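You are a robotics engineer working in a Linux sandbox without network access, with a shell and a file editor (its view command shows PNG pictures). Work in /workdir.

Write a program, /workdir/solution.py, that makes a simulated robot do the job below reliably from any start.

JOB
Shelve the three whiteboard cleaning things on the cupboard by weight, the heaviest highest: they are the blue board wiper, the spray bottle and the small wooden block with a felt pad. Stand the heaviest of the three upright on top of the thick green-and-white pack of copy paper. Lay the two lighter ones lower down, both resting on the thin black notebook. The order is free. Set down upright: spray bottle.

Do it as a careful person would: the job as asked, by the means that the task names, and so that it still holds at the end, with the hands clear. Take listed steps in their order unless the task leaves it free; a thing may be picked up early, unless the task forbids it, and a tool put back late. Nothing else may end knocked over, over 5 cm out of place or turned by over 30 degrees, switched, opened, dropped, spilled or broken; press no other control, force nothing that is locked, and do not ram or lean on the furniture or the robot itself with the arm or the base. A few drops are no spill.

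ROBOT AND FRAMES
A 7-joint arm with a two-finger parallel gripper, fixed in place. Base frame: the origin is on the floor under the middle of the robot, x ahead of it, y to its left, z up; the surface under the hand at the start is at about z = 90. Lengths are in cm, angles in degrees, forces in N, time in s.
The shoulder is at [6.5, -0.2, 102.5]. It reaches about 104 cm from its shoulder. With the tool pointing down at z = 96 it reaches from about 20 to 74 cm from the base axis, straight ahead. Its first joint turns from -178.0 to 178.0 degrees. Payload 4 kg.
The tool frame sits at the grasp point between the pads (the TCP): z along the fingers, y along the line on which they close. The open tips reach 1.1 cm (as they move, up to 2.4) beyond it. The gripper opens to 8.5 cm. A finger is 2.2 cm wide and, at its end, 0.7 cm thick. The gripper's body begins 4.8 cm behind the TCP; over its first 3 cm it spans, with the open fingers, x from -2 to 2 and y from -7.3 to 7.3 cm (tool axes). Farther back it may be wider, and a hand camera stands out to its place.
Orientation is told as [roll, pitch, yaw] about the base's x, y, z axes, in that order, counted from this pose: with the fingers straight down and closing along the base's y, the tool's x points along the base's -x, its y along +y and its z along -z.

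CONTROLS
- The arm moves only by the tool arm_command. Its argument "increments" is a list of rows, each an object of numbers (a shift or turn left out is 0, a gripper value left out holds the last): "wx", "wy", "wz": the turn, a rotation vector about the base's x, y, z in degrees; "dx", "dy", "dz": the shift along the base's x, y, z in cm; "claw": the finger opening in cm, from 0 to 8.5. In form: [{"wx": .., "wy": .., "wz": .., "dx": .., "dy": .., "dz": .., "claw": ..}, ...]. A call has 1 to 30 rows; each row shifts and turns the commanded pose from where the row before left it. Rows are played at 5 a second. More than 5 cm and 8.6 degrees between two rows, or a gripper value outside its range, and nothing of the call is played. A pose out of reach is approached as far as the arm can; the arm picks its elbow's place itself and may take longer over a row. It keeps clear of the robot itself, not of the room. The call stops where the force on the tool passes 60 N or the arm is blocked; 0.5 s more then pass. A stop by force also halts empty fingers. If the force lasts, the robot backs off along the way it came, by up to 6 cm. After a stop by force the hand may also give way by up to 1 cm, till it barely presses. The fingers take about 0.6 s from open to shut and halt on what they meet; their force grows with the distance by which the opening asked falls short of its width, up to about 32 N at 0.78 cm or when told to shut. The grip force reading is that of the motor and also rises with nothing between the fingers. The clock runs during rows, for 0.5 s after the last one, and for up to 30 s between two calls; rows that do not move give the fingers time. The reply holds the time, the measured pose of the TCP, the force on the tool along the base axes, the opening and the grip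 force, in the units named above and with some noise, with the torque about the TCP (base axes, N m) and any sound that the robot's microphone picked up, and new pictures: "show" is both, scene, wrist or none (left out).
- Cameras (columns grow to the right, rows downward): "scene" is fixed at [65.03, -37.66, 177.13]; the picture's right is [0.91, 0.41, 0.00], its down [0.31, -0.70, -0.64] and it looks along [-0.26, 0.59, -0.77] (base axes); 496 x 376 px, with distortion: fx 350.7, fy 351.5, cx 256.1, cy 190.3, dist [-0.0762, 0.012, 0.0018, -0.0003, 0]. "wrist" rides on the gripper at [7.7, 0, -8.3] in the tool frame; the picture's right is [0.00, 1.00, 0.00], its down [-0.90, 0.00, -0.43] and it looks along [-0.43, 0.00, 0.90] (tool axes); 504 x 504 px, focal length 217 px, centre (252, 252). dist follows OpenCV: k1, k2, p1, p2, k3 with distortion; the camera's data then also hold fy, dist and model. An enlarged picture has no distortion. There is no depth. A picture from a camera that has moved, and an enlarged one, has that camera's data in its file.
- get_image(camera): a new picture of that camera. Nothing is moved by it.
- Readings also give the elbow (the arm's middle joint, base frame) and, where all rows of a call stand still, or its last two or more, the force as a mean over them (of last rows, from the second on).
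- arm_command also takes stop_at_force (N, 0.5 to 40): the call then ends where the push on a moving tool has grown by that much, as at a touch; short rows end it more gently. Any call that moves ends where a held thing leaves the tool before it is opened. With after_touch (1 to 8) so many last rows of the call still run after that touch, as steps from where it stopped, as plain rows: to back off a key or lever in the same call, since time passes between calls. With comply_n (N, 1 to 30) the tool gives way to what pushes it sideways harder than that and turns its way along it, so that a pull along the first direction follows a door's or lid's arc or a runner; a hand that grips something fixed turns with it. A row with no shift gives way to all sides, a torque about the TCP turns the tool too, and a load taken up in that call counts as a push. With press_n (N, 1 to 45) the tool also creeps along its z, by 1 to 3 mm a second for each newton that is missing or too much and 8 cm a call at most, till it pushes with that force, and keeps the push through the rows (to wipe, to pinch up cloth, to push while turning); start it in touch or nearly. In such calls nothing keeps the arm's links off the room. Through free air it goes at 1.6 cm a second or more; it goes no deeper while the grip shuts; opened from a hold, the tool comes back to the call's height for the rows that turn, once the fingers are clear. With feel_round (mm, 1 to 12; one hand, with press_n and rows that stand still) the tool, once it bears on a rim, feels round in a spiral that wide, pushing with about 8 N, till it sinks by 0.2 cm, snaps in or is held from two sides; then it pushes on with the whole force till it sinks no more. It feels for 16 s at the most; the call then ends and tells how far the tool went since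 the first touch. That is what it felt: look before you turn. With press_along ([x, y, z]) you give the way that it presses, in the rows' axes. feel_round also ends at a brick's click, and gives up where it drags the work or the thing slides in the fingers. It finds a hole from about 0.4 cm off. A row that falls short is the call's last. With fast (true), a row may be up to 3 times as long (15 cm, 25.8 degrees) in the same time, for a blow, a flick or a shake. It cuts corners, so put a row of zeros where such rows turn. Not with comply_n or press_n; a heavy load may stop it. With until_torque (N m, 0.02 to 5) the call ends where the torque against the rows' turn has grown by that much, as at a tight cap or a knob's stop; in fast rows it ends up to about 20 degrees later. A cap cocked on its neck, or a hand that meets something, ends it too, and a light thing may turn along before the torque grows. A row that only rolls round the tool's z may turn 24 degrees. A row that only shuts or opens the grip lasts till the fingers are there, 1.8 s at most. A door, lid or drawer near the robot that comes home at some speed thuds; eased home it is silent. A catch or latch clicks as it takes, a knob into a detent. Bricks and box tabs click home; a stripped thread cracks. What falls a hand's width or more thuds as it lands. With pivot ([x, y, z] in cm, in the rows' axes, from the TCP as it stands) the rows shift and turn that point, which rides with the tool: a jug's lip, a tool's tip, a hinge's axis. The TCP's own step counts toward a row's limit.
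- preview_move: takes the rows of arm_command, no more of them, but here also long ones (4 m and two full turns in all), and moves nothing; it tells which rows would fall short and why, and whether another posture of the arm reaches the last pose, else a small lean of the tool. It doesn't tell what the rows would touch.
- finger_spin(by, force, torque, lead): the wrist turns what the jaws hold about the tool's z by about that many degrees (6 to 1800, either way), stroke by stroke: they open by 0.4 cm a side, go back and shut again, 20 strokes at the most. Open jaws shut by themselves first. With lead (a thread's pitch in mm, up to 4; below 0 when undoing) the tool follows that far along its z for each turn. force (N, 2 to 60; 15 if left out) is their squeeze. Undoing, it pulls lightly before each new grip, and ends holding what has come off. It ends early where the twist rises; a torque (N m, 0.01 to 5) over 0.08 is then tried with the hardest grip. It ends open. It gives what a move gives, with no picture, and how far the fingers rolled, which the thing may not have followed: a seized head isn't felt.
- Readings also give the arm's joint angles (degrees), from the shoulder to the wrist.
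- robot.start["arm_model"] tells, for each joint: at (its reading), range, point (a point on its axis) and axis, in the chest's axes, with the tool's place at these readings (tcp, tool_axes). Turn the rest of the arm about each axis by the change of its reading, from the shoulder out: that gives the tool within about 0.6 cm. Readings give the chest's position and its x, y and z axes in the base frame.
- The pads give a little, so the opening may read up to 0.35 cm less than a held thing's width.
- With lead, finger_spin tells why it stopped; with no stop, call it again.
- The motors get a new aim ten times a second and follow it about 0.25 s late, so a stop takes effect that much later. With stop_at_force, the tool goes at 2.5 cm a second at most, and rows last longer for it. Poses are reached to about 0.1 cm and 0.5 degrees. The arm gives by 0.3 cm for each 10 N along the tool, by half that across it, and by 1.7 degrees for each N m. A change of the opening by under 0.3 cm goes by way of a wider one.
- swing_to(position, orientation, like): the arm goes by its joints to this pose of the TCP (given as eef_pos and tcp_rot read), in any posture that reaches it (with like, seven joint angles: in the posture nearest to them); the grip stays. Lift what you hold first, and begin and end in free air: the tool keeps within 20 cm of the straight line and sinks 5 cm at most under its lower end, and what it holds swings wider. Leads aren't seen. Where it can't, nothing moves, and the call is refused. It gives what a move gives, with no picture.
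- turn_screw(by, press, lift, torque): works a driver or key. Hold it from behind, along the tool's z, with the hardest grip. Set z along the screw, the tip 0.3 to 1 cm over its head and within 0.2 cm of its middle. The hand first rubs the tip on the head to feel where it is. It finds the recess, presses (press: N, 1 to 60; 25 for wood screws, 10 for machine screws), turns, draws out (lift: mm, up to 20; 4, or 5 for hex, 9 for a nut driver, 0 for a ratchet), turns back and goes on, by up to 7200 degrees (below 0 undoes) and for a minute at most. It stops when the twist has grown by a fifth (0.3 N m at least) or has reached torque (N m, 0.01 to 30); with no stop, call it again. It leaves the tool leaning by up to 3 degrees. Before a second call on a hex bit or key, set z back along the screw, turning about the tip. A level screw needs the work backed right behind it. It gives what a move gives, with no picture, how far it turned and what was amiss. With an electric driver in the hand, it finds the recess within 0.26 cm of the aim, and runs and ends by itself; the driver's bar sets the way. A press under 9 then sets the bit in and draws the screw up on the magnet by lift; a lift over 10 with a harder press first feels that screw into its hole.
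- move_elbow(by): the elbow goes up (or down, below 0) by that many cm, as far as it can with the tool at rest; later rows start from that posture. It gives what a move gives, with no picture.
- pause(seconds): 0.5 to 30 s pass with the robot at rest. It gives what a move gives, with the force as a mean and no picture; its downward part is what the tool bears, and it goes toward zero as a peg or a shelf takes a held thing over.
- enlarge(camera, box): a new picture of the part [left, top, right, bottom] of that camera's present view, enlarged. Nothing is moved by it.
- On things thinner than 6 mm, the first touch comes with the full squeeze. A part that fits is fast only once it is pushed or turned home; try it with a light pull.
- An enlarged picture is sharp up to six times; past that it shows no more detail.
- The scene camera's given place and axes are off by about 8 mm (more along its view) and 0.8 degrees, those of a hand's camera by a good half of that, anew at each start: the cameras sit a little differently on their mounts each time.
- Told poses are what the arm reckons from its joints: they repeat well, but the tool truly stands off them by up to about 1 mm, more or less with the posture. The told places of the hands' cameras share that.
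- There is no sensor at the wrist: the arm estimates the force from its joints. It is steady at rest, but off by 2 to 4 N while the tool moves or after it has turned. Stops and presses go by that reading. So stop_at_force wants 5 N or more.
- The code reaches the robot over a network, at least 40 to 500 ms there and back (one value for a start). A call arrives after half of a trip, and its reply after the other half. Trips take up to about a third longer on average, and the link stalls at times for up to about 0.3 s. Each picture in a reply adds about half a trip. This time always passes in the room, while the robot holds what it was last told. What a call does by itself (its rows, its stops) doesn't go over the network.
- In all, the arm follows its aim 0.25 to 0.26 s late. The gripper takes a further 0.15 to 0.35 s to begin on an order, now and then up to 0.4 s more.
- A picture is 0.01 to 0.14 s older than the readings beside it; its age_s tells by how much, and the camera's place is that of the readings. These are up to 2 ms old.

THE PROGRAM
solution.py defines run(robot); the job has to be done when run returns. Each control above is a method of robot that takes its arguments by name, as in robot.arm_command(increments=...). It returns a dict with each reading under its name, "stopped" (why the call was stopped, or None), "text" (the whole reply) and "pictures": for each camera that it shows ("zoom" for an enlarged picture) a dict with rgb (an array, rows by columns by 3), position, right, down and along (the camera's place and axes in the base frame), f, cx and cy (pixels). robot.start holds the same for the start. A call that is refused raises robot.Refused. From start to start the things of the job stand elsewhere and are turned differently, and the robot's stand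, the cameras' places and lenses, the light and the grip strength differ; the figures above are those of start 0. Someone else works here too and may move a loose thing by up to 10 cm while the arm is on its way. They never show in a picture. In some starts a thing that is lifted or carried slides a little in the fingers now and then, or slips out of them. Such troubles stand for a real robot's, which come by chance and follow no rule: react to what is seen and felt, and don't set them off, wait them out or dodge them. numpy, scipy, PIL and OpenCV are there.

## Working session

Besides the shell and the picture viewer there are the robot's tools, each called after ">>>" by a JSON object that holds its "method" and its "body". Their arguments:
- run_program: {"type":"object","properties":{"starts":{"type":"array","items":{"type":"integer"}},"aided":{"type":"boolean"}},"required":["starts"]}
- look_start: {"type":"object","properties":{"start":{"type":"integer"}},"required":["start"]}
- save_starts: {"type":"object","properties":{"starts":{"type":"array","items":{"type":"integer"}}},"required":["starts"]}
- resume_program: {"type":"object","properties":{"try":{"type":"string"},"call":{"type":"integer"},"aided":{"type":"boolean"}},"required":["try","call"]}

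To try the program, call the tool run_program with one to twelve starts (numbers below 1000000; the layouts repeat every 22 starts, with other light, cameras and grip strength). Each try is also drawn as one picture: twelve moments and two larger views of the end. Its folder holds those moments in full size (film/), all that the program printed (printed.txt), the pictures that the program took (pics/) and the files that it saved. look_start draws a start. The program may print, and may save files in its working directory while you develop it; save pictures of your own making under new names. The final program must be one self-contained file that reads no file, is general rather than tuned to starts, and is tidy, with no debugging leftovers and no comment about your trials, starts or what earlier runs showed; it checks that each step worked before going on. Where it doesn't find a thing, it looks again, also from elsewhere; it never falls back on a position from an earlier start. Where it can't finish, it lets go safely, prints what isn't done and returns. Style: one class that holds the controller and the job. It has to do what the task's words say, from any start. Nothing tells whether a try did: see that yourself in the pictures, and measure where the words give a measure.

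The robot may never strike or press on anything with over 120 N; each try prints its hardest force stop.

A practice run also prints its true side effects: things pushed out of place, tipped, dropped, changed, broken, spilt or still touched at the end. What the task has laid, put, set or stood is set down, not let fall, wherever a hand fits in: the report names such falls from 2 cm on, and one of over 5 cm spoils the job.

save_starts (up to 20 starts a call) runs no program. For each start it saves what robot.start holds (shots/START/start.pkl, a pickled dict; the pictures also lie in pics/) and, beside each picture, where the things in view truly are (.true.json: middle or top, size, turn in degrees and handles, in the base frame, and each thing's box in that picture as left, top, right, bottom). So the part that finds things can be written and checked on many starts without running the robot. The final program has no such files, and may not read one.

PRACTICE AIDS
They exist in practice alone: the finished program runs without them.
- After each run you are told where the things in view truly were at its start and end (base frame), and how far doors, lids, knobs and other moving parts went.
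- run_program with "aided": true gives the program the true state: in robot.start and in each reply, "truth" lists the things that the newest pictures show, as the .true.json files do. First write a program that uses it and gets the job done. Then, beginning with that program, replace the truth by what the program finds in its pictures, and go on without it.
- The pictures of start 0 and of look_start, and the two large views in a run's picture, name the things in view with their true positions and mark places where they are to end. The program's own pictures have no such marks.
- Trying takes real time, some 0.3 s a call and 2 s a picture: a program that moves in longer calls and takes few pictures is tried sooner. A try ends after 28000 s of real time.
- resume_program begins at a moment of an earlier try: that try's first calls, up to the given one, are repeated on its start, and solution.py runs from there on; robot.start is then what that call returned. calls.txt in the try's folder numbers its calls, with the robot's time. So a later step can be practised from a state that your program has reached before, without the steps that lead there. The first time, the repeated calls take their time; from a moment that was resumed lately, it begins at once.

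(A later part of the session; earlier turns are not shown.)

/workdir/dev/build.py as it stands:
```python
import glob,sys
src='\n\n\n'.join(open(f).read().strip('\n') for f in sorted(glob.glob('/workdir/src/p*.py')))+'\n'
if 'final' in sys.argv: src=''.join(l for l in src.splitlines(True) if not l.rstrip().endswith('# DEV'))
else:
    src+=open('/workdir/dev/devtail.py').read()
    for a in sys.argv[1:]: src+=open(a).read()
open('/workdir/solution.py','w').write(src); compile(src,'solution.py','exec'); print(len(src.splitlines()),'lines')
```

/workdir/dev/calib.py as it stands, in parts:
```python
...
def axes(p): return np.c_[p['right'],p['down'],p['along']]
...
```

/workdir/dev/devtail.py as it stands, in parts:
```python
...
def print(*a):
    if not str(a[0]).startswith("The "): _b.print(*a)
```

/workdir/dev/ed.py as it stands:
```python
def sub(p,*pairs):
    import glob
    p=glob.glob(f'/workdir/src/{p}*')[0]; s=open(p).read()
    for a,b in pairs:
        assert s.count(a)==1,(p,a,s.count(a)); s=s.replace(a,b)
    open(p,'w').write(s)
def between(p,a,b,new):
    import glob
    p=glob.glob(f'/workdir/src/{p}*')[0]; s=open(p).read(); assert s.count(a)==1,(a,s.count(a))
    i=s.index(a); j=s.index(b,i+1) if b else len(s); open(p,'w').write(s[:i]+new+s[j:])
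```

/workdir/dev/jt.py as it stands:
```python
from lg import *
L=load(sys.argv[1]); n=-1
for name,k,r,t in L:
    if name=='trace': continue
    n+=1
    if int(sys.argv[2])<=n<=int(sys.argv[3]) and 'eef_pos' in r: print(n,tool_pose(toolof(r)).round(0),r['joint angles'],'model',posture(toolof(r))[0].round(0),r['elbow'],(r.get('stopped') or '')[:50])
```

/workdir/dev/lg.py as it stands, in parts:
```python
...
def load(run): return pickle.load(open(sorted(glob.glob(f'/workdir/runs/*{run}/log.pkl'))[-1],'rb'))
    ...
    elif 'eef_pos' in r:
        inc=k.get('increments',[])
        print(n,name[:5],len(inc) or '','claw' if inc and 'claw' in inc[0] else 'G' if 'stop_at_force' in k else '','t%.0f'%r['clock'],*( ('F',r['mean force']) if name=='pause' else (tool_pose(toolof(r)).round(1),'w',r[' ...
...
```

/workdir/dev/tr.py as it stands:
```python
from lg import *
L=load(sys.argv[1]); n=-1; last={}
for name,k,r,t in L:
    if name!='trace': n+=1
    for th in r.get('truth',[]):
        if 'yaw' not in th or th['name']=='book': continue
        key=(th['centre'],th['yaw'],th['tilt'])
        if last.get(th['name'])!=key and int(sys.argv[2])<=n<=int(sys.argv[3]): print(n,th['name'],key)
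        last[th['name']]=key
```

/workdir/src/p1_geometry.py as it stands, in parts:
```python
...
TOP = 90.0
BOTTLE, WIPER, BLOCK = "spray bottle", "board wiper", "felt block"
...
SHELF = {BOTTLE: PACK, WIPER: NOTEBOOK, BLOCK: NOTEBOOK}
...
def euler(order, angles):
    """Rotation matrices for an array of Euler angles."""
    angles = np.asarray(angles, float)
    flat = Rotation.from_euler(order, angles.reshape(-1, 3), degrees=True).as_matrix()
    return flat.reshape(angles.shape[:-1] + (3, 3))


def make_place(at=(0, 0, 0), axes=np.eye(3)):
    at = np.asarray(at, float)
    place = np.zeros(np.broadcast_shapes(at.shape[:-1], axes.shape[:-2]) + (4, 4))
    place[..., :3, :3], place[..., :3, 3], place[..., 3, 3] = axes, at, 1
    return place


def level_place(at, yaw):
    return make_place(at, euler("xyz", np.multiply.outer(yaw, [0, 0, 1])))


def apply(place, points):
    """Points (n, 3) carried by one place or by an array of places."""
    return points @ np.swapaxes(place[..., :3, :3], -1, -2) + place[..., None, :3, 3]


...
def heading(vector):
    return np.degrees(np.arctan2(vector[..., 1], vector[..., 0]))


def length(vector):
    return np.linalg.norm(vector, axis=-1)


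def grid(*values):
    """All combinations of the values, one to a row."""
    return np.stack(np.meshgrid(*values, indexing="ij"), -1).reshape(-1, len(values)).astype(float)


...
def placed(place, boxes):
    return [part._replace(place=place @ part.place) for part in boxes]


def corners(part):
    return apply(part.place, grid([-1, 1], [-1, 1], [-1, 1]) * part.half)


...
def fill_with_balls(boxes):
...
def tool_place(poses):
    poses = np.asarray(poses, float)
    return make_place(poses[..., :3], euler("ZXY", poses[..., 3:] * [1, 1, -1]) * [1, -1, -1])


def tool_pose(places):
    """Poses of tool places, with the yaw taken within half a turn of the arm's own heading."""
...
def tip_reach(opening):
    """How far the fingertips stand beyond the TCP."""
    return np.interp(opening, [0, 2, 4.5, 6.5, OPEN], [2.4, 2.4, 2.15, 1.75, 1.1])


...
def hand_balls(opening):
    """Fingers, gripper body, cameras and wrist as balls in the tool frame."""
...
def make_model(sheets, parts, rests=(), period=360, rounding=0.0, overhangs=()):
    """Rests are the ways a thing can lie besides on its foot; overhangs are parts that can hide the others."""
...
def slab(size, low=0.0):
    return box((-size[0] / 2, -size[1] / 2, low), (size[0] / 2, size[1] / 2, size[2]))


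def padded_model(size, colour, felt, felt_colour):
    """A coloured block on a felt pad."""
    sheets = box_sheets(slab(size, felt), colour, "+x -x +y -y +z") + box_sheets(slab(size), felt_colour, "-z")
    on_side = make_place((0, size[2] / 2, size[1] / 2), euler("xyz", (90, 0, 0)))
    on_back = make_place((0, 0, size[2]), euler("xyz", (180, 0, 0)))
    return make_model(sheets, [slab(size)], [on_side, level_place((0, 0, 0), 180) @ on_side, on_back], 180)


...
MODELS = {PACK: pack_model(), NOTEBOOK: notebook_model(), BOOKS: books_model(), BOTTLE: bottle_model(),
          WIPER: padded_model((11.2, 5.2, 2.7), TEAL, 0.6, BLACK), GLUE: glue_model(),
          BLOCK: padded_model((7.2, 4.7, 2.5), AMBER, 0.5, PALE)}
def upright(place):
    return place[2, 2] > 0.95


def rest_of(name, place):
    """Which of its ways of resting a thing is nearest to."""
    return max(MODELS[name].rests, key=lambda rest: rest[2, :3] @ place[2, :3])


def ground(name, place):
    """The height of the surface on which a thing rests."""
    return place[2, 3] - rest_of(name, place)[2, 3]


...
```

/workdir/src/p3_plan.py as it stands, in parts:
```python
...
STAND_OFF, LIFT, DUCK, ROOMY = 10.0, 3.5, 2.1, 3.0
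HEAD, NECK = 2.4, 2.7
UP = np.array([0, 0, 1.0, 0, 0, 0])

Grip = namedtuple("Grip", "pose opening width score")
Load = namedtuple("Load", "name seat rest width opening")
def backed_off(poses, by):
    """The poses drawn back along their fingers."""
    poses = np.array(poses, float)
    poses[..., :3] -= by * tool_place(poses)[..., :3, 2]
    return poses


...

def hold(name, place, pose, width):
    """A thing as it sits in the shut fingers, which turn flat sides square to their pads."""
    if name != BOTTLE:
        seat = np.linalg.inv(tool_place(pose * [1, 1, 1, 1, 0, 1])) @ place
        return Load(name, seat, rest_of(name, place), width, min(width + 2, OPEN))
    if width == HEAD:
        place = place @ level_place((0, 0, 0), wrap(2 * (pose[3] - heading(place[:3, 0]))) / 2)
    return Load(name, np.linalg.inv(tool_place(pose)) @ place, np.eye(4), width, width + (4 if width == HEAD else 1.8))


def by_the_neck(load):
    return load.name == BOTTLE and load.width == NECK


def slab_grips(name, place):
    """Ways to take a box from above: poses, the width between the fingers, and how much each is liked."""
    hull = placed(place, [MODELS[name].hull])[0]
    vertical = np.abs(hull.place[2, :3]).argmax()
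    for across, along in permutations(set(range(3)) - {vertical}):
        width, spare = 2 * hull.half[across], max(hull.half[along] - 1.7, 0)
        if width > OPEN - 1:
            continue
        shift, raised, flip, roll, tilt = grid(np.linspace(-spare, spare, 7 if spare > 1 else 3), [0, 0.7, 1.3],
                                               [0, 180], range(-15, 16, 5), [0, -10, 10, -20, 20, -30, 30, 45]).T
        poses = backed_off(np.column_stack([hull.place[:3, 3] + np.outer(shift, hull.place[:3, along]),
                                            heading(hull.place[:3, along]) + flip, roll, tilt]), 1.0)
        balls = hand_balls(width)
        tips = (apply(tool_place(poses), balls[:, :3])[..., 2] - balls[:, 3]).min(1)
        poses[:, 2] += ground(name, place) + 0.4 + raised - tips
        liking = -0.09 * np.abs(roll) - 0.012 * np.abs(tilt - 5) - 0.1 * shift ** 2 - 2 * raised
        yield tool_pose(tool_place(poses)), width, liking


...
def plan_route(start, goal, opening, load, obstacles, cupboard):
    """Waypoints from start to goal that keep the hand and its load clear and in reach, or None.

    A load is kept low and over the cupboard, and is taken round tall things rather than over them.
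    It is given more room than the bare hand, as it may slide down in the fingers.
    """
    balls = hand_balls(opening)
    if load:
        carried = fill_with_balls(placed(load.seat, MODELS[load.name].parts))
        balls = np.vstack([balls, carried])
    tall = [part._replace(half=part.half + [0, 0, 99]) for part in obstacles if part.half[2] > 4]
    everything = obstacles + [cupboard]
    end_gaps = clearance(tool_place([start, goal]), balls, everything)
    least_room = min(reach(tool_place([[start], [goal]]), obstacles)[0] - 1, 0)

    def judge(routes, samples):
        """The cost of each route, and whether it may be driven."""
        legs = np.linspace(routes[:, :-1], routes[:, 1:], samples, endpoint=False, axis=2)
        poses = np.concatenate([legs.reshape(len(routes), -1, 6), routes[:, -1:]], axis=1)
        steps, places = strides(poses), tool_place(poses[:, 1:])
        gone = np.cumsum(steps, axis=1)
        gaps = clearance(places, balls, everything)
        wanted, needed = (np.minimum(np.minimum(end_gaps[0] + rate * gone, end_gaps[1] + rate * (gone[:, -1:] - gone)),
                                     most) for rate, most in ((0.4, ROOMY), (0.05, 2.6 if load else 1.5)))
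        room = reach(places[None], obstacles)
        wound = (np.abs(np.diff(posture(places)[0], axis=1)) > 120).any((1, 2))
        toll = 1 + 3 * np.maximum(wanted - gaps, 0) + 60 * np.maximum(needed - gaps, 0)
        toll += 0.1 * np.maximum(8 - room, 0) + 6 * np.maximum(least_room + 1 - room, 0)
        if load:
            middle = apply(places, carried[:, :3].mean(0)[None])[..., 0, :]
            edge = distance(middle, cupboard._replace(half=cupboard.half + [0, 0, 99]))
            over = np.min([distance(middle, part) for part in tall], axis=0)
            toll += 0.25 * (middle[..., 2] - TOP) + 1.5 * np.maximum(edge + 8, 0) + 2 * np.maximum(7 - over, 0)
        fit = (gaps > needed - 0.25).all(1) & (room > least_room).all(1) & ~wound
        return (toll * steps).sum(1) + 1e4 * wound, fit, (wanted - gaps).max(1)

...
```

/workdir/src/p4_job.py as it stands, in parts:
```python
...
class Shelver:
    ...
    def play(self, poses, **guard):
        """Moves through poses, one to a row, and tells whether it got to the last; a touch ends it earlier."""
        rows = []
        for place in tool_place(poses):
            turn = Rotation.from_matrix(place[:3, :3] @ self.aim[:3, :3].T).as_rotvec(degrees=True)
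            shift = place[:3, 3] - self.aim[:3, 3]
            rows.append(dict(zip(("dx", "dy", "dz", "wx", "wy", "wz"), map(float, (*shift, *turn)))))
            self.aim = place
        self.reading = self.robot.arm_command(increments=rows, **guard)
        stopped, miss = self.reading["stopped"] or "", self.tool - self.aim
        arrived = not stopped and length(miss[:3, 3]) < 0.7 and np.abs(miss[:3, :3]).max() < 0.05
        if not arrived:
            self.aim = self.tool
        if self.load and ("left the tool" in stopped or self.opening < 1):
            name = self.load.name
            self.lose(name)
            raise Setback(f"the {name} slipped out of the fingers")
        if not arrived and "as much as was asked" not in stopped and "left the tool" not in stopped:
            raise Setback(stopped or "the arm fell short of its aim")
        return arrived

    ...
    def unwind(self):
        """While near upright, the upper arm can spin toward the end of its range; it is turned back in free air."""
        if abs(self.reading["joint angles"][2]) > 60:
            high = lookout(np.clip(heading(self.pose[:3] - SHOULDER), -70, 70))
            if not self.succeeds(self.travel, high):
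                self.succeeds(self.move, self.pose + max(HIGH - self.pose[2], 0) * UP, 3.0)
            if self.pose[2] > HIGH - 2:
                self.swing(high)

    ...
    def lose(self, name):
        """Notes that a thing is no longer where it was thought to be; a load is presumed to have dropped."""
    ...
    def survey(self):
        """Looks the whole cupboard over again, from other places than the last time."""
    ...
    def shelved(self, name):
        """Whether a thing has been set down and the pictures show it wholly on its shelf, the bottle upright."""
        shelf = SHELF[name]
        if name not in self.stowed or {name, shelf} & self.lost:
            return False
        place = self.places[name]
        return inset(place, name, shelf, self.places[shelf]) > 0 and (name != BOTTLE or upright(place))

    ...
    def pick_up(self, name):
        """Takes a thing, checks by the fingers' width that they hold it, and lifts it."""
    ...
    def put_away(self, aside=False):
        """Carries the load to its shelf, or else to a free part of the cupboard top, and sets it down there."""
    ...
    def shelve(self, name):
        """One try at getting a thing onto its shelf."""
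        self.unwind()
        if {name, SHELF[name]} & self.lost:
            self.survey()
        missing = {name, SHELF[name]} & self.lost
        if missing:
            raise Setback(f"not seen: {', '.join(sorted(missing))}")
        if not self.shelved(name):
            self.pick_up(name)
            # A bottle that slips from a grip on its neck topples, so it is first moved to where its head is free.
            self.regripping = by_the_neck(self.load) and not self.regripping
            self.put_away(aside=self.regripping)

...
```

```bash
cd /workdir/dev; cp -r ../src ../src_bak024; cat > e7.py <<'E'
from ed import *
sub('p1',
('''    on_side = make_place((0, size[2] / 2, size[1] / 2), euler("xyz", (90, 0, 0)))
    on_back = make_place((0, 0, size[2]), euler("xyz", (180, 0, 0)))
    return make_model(sheets, [slab(size)], [on_side, level_place((0, 0, 0), 180) @ on_side, on_back], 180)
''','''    turns = euler("xyz", [(0, 90, 0), (0, -90, 0), (90, 0, 0), (-90, 0, 0), (180, 0, 0)])
    rests = [make_place((0, 0, np.abs(axes[2]) @ size / 2), axes) @ make_place((0, 0, -size[2] / 2)) for axes in turns]
    return make_model(sheets, [slab(size)], rests, 180)
'''),
('''    """A coloured block on a felt pad."""''','''    """A coloured block on a felt pad. It can also rest on an end, on a side or on its back."""'''),
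('''def rest_of(name, place):
    """Which of its ways of resting a thing is nearest to."""
    return max(MODELS[name].rests, key=lambda rest: rest[2, :3] @ place[2, :3])
''','''def rest_number(name, places):
    """Which of its ways of resting a thing is nearest to; the lower, the sooner it is righted."""
    return np.argmax([places[..., 2, :3] @ rest[2, :3] for rest in MODELS[name].rests], axis=0)


def rest_of(name, place):
    return MODELS[name].rests[rest_number(name, place)]
'''))
sub('p3',
('''def hold(name, place, pose, width):''','''def next_rest(name, place, poses):
    """The number of the best rest that each grip can bring a slab to: reversing a slant turns it by a quarter."""
    before, after = (tool_place(poses * [1, 1, 1, 1, 0, way]) for way in (1, -1))
    now, turned = rest_number(name, place), rest_number(name, after @ np.linalg.inv(before) @ place)
    return np.where(np.abs(poses[..., 5]) > SLANT - 5, np.minimum(now, turned), now)


def hold(name, place, pose, width):'''),
('return Load(name, seat, rest_of(name, place), width,','return Load(name, seat, MODELS[name].rests[next_rest(name, place, pose)], width,'),
('HEAD, NECK = 2.4, 2.7\n','HEAD, NECK = 2.4, 2.7\nSLANT = 45\n'))
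between('p3','        shift, raised, flip, roll, tilt = grid','        yield tool_pose(tool_place(poses)), width','''        tilts = [0, -10, 10, -20, 20, -30, 30, SLANT] + [-SLANT] * (not upright(place))
        shift, raised, flip, roll, tilt = grid(np.linspace(-spare, spare, 7 if spare > 1 else 3), [0, 0.7, 1.3],
                                               [0, 180], range(-15, 16, 5), tilts).T
        poses = np.column_stack([hull.place[:3, 3] + np.outer(shift, hull.place[:3, along]),
                                 heading(hull.place[:3, along]) + flip, roll, tilt])
        poses = backed_off(poses, np.where(np.abs(tilt) == SLANT, tip_reach(width) - 0.1, 1.0)[:, None])
        balls = hand_balls(width)
        tips = (apply(tool_place(poses), balls[:, :3])[..., 2] - balls[:, 3]).min(1)
        poses[:, 2] += np.maximum(ground(name, place) - tips, -0.8) + 0.4 + raised
        liking = -0.09 * np.abs(roll) - 0.012 * np.abs(tilt - 5) - 0.1 * shift ** 2 - 2 * raised - (tilt == -SLANT)
        liking += 5 * (next_rest(name, place, poses) < rest_number(name, place))
''')
sub('p3',('''            middle = apply(places, carried[:, :3].mean(0)[None])[..., 0, :]
''','''            points = apply(places, corners(placed(load.seat, [MODELS[load.name].hull])[0]))
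            middle, fall = points.mean(-2), points[..., 2].min(-1) - TOP
'''),
('toll += 0.25 * (middle[..., 2] - TOP) + 1.5','toll += 0.08 * fall ** 2 + 1.5'),
('''        carried = fill_with_balls(placed(load.seat, MODELS[load.name].parts))
        balls = np.vstack([balls, carried])
''','''        balls = np.vstack([balls, fill_with_balls(placed(load.seat, MODELS[load.name].parts))])
'''))
sub('p4',
('''show it wholly on its shelf, the bottle upright."""''','''show it right way up and wholly on its shelf."""'''),
('''self.places[shelf]) > 0 and (name != BOTTLE or upright(place))''','''self.places[shelf]) > 0 and upright(place)'''),
('''            # A bottle that slips from a grip on its neck topples, so it is first moved to where its head is free.
            self.regripping = by_the_neck(self.load) and not self.regripping
''','''            # A half-turned slab needs a second grip, and the bottle is carried more safely by its head.
            self.regripping = (by_the_neck(self.load) or not upright(self.load.rest)) and not self.regripping
'''))
E
python3 e7.py; python3 lint.py
cat > x_flip.py <<'E'
def _hook(s):
    orig=s.shelve; done=[]
    def shelve(name):
        if name not in done:
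            done.append(name); R=MODELS[name].rests; R.reverse()
            try:
                for _ in range(4):
                    if name in s.lost:
                        R.reverse(); s.survey(); R.reverse()
                    if rest_number(name,s.places[name])==0: break
                    s.pick_up(name); s.put_away(True)
            finally: R.reverse()
            print("FLIPPED",name,rest_number(name,s.places[name])); s.lose(name)
        orig(name)
    s.shelve=shelve
    del SHELF[BOTTLE]
E
python3 build.py /workdir/dev/x_flip.py
```

```text
unused run
1453 lines
```

>>> {"method": "run_program", "body": {"starts": [234,225], "aided": true}}

```text
start 234: the program ran to its end; ended at 914 s after 482 calls; force stops 0; side effects: notebook was pushed out of place; picture: runs/025_start234/film.png
truly, at the start (base frame, cm): alcohol spray bottle middle [33.1, 48.7, 101.2], turned -132.0 degrees; ream of paper middle [68.7, 16.0, 92.6], turned 146.0 degrees; felt cleaning block middle [18.4, 33.9, 91.2], turned 45.0 degrees; notebook middle [43.4, 32.4, 90.6], turned -34.0 degrees; board wiper middle [7.5, 39.2, 91.3], turned 110.0 degrees; glue stick middle [22.8, 41.2, 94.8], turned 45.0 degrees; book middle [18.9, 57.9, 101.7], turned -45.0 degrees; book middle [16.3, 60.5, 101.7], turned -45.0 degrees; book middle [13.7, 63.1, 101.7], turned -45.0 degrees; alcohol spray bottle trigger middle [35.1, 51.0, 108.0], turned to -0.0 degrees (shut 0.0, open 20.0)
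truly, at the end (base frame, cm): alcohol spray bottle middle [33.1, 48.7, 101.2], turned -132.0 degrees; ream of paper middle [68.7, 16.0, 92.6], turned 146.0 degrees; felt cleaning block middle [53.9, 28.2, 92.5], turned 164.0 degrees; notebook middle [48.5, 31.4, 90.6], turned -18.0 degrees; board wiper middle [45.6, 34.6, 92.6], turned -134.0 degrees; alcohol spray bottle trigger middle [35.1, 51.0, 108.0], turned to -0.0 degrees (shut 0.0, open 20.0); book middle [18.9, 57.9, 101.7], turned -45.0 degrees; glue stick middle [22.8, 41.2, 94.8], turned 45.0 degrees; book middle [16.3, 60.5, 101.7], turned -45.0 degrees; book middle [13.7, 63.1, 101.7], turned -45.0 degrees
truly, parts that move: alcohol spray bottle trigger turns from 0 (shut) to 20 (open) degrees: -0 at the start, -0 to -0 on the way, -0 at the end
Setback: the way to the board wiper is not clear
Setback: the board wiper slipped out of the fingers
Setback: the felt block slipped out of the fingers
Setback: the arm fell short of its aim
Setback: the arm fell short of its aim
Setback: the arm fell short of its aim
Setback: the arm fell short of its aim
Setback: the arm fell short of its aim
Setback: the board wiper slipped out of the fingers

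start 225: the program ran to its end; ended at 449 s after 200 calls; force stops 0; side effects: none; picture: runs/025_start225/film.png
truly, at the start (base frame, cm): alcohol spray bottle middle [22.7, 51.3, 101.2], turned -142.0 degrees; ream of paper middle [66.1, 7.6, 92.6], turned -145.0 degrees; felt cleaning block middle [15.8, 30.5, 91.2], turned -69.0 degrees; notebook middle [44.8, 32.2, 90.6], turned 55.0 degrees; board wiper middle [7.0, 47.3, 91.3], turned 98.0 degrees; alcohol spray bottle trigger middle [25.2, 53.2, 108.0], turned to -0.0 degrees (shut 0.0, open 20.0); glue stick middle [22.8, 41.2, 94.8], turned 45.0 degrees; book middle [18.9, 57.9, 101.7], turned -45.0 degrees; book middle [16.3, 60.5, 101.7], turned -45.0 degrees; book middle [13.7, 63.1, 101.7], turned -45.0 degrees
truly, at the end (base frame, cm): alcohol spray bottle middle [22.7, 51.3, 101.2], turned -142.0 degrees; ream of paper middle [66.1, 7.6, 92.6], turned -145.0 degrees; felt cleaning block middle [48.0, 29.0, 92.5], turned -111.0 degrees; notebook middle [44.8, 32.2, 90.6], turned 55.0 degrees; board wiper middle [40.8, 35.9, 92.6], turned 54.0 degrees; alcohol spray bottle trigger middle [25.2, 53.2, 108.0], turned to -0.0 degrees (shut 0.0, open 20.0); book middle [18.9, 57.9, 101.7], turned -45.0 degrees; book middle [16.3, 60.5, 101.7], turned -45.0 degrees; book middle [13.7, 63.1, 101.7], turned -45.0 degrees; glue stick middle [22.8, 41.2, 94.8], turned 45.0 degrees
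truly, parts that move: alcohol spray bottle trigger turns from 0 (shut) to 20 (open) degrees: -0 at the start, -0 to -0 on the way, -0 at the end
Setback: the board wiper is no longer where it was
FLIPPED felt block 5
Setback: the felt block is no longer where it was
Setback: not seen: felt block
```

```bash
cd /workdir/dev; cat > ev.py <<'E'
from lg import *
L=load(sys.argv[1]); n=-1; last={}; lo,hi=(int(sys.argv[2]),int(sys.argv[3])) if len(sys.argv)>3 else (0,9999)
for name,k,r,t in L:
    if name!='trace': n+=1
    P=print if lo<=n<=hi else lambda *a:0
    if name=='trace':
        if k[0] in('grip','release'): P(n,k[0],k[1][:5],k[2] and (k[2][0].round(0).astype(int).tolist(),round(float(k[2][3]),1)))
        if k[0]=='find' and n>10: P(n,'find',k[1][:5],None if k[2] is None else ((k[2]@MODELS[k[1]].hull.place)[:3,3].round(1).tolist(),int(rest_number(k[1],k[2]))))
        continue
    if r.get('stopped') and 'as much as' not in r['stopped']: P(n,r['stopped'][:70])
    if 'eef_pos' in r and abs(r['joint angles'][2])>100: P(n,'J',r['joint angles'])
    for th in r.get('truth',[]):
        if 'yaw' not in th or th['name']=='book': continue
        o=last.setdefault(th['name'],th)
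        if abs(o['tilt']-th['tilt'])>70 or th['name'] in('notebook','glue stick','ream of paper') and length(np.subtract(o['centre'],th['centre']))>0.5:
            P(n,'  TRUE',th['name'][:5],th['centre'],th['tilt']); last[th['name']]=th
E
python3 ev.py 025_start225; echo; python3 ev.py 025_start234
```

```text
10 grip board ([7, 48, 92, 98, 0, 45], 9.8)
15 find board ([3.1, 52.9, 91.4], 0)
17 find board ([1.8, 54.9, 91.4], 0)
17 grip board ([2, 52, 93, 99, 0, 20], 4.8)
32 release board ([39, 34, 94, 54, 0, 20], -0.2)
43 grip felt  ([17, 30, 93, 108, 15, 45], 8.6)
58 release felt  ([22, 31, 95, -45, 0, -45], -1.0)
64   TRUE felt  [20.1, 32.0, 97.3] 90
70 grip felt  ([19, 33, 95, -39, 0, 45], 8.3)
87 release felt  ([21, 31, 93, -45, 0, -45], -0.5)
90   TRUE felt  [20.5, 32.2, 95.0] 180
107 find felt  ([20.5, 32.5, 91.2], 5)
107 grip felt  ([22, 32, 93, 135, 0, 45], 10.9)
124 release felt  ([22, 31, 95, -45, 0, -45], -0.8)
129   TRUE felt  [20.5, 32.3, 97.3] 90
135 grip felt  ([20, 33, 94, 39, 0, 0], 6.3)
151 find felt  None
159 find felt  ([20.4, 32.6, 93.6], 2)
159 grip felt  ([19, 34, 95, -44, 0, 45], 7.5)
178 release felt  ([48, 28, 94, -111, -1, -45], -0.3)
181   TRUE felt  [45.2, 28.9, 97.7] 0

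10 grip board ([7, 40, 93, 110, 10, 45], 8.3)
27 release board ([5, 48, 94, -45, 0, -45], -2.0)
32   TRUE board [4.3, 47.5, 98.3] 90
40 grip board ([4, 49, 97, 130, 0, 45], 5.7)
52 grip board ([4, 48, 97, -24, 10, -45], 6.8)
71 release board ([40, 29, 94, -34, 0, 45], -0.4)
74 stopped in row 9: the held thing left the tool; the commanded pose is 
74   TRUE board [10.4, 42.8, 91.3] 0
87 find board ([10.3, 42.6, 91.4], 0)
87 grip board ([12, 42, 93, 149, 0, 10], 6.2)
106 release board ([48, 36, 94, 147, 0, 10], -0.3)
118 grip felt  ([20, 33, 92, 135, 0, 45], 10.1)
134 stopped in row 7: the held thing left the tool; the commanded pose is 
145 find felt  ([19.1, 33.5, 91.2], 0)
145 grip felt  ([18, 32, 93, 49, 0, 10], 6.1)
162 release felt  ([40, 28, 94, -20, 0, 10], -0.3)
163   TRUE felt  [39.8, 28.8, 95.0] 77
163   TRUE noteb [48.4, 31.4, 90.6] 0
164 release felt  ([40, 28, 94, -35, 0, 10], -0.2)
171 find noteb ([51.6, 27.1, 90.6], 0)
180 find board ([50.4, 36.7, 91.4], 0)
180 find felt  ([40.3, 27.3, 93.6], 2)
180 grip board ([48, 38, 93, 163, 10, -10], 3.4)
199 release board ([49, 32, 94, 72, 0, -10], -2.7)
210 grip felt  ([39, 27, 95, -43, 0, 45], 5.2)
226 release felt  ([35, 22, 95, -46, 0, 45], -0.9)
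233 grip felt  ([37, 20, 95, 134, 0, 45], 10.8)
252 release felt  ([55, 33, 94, 176, -1, -45], -3.1)
257 release felt  ([37, 20, 93, 135, -1, -45], -1.6)
262   TRUE felt  [39.7, 17.1, 91.2] 180
266 grip board ([48, 30, 94, 73, 0, 0], 6.3)
281 release board ([47, 35, 94, 72, 0, 0], -0.2)
299 find felt  ([39.7, 17.3, 91.2], 5)
299 grip felt  ([41, 15, 93, 118, 0, 45], 9.6)
316 release felt  ([39, 18, 96, 135, 0, -45], -0.3)
319   TRUE felt  [40.2, 16.7, 97.2] 85
325 grip board ([47, 35, 94, 71, 0, 0], 6.3)
340 release board ([46, 30, 94, 73, 0, 0], -0.2)
347 grip board ([46, 30, 94, 73, 0, 0], 6.3)
362 release board ([48, 34, 94, 72, 0, 0], -0.2)
378 find felt  ([40.3, 16.2, 93.6], 2)
378 grip felt  ([41, 15, 95, 132, 0, 45], 10.3)
395 release felt  ([53, 28, 94, 164, 0, -45], -3.9)
398   TRUE felt  [53.7, 28.0, 95.6] 2
404 grip board ([49, 37, 94, 72, 0, 0], 5.7)
419 release board ([44, 27, 94, -110, 0, 0], -2.1)
425 stopped in row 18: the held thing left the tool; the commanded pose is
439 find board ([42.5, 26.3, 92.6], 0)
439 grip board ([43, 24, 94, -75, 0, 0], 5.0)
456 release board ([48, 36, 94, 68, 0, 0], -3.4)
458 release board ([47, 36, 94, 46, 0, 0], -1.9)
476 find felt  ([54.5, 28.2, 92.6], 0)
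```

```bash
cd /workdir/dev; python3 jt.py 025_start234 156 170 | cut -c1-185;  python3 tr.py 025_start234 156 170; python3 - <<'E'
from lg import *
L=[x for x in load('025_start234') if x[0]!='trace']
for n in (160,161,162,163,164):
    if L[n][0]=='arm_command':
        inc=L[n][1]['increments']; print(n,len(inc),{k:round(sum(r.get(k,0) for r in inc),1) for k in inc[0]},L[n][2]['text'][:330].replace('\n','; '))
E
```

```text
156 [18. 32. 95. 48. -0. 10.] [42.6, 7.8, -33.9, 120.2, 12.8, 45.1, -36.1] model [ 74.   6.   0. 121.   6.  44. -29.] [10.38, 3.2, 144.19] 
158 [18. 32. 92. 48. -0. 10.] [44.4, 11.2, -32.8, 122.4, 16.8, 40.5, -40.1] model [ 73.   9.   0. 123.   7.  39. -30.] [12.09, 5.11, 143.81] 
160 [18. 32. 93. 48. -0. 10.] [44.5, 11.1, -32.7, 122.4, 16.8, 40.4, -40.5] model [ 73.   9.   0. 123.   7.  39. -30.] [11.99, 5.0, 143.81] 
161 [18. 32. 96. 48. -0. 10.] [42.2, 7.2, -33.8, 118.4, 11.9, 47.3, -35.1] model [ 73.   5.   0. 119.   6.  47. -29.] [10.09, 2.8, 144.29] 
163 [ 40.  29.  98. -19.   0.  10.] [36.7, 19.9, -12.6, 96.5, 15.6, 60.8, -75.2] model [ 46.  19.   0.  97.  11.  60. -71.] [17.7, 8.08, 142.08] 
165 [ 40.  28.  98. -34.   1.  10.] [39.7, 20.3, -9.1, 95.6, 14.9, 63.0, -89.3] model [ 47.  20.   0.  96.  11.  62. -86.] [17.5, 8.88, 142.0] 
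167 [ 40.  28.  98. -34.   0.  10.] [39.9, 20.6, -9.1, 95.2, 14.8, 63.8, -89.3] model [ 47.  20.   0.  96.  11.  63. -86.] [17.59, 8.99, 141.9] stopped in row 3: the force on the tool c
168 [ 40.  28.  98. -34.   0.  10.] [39.8, 20.3, -9.1, 95.6, 14.7, 63.4, -89.3] model [ 47.  20.   0.  96.  11.  63. -86.] [17.5, 8.9, 141.98] stopped in row 3: the force on the tool ch
169 [ 40.  28.  98. -34.  -0.  10.] [39.8, 20.6, -9.1, 95.3, 14.7, 64.0, -89.2] model [ 47.  20.   0.  96.  11.  63. -86.] [17.6, 9.01, 141.91] 
170 [ 38.  29. 108. -34.  -0.  10.] [41.6, 16.3, -9.8, 82.5, 13.0, 80.9, -87.5] model [ 49.  16.   0.  83.  10.  80. -85.] [15.1, 7.39, 142.9] 
160 felt cleaning block ([19.1, 33.3, 91.3], 47.0, 0)
161 felt cleaning block ([19.1, 33.3, 94.8], 48.0, 0)
162 felt cleaning block ([19.1, 33.3, 94.7], 48.0, 1)
163 felt cleaning block ([39.8, 28.8, 95.0], -19.0, 77)
163 notebook ([48.4, 31.4, 90.6], -18.0, 0)
163 board wiper ([50.3, 36.4, 92.6], -17.0, 0)
164 notebook ([48.5, 31.4, 90.6], -18.0, 0)
165 felt cleaning block ([39.6, 28.5, 95.0], -31.0, 77)
165 notebook ([48.4, 31.4, 90.6], -18.0, 0)
167 felt cleaning block ([39.5, 28.4, 95.0], -34.0, 78)
168 felt cleaning block ([39.4, 28.4, 95.0], -33.0, 78)
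169 felt cleaning block ([40.0, 27.8, 94.9], -30.0, 90)
160 2 {'claw': 0.0} clock: 312.0; eef_pos: [18.24, 32.46, 92.53]; tcp_rot: [0.1, 10.1, -132.1]; ft_force: [-0.5, -1.3, -0.3]; mean force: [-0.47, -1.3, -0.39]; ft_torque: [0.08, -0.24, -0.26]; grip_width: 4.73; grip_force: 32.4; joint angles: [44.5, 11.1, -32.7, 122.4, 16.8, 40.4, -40.5]; elbow: [11.99, 5.0, 143.81]; joints allow a turn about the tool's z of
161 7 {'dx': 0.0, 'dy': 0.0, 'dz': 3.5, 'wx': 0.0, 'wy': 0.0, 'wz': 0.0} clock: 314.0; eef_pos: [18.25, 32.43, 96.09]; tcp_rot: [0.1, 10.0, -132.1]; ft_force: [-0.1, -0.8, -1.5]; ft_torque: [0.3, -0.07, -0.04]; grip_width: 4.73; grip_force: 0.2; joint angles: [42.2, 7.2, -33.8, 118.4, 11.9, 47.3, -35.1]; elbow: [10.09, 2.8, 144.29]; joints allow a turn about the tool's z of: [140.0, -280.0]; chest position: [-
163 24 {'dx': 22.1, 'dy': -3.9, 'dz': 1.3, 'wx': 0.0, 'wy': 0.0, 'wz': -67.6} clock: 320.4; eef_pos: [40.31, 28.65, 97.92]; tcp_rot: [-0.2, 10.2, 160.5]; ft_force: [-3.0, -0.9, 9.9]; ft_torque: [0.17, 0.14, 0.0]; grip_width: 4.68; grip_force: 33.1; joint angles: [36.7, 19.9, -12.6, 96.5, 15.6, 60.8, -75.2]; elbow: [17.7, 8.08, 142.08]; joints allow a turn about the tool's z of: [110.0, -300.0]; chest position: [-0.
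```

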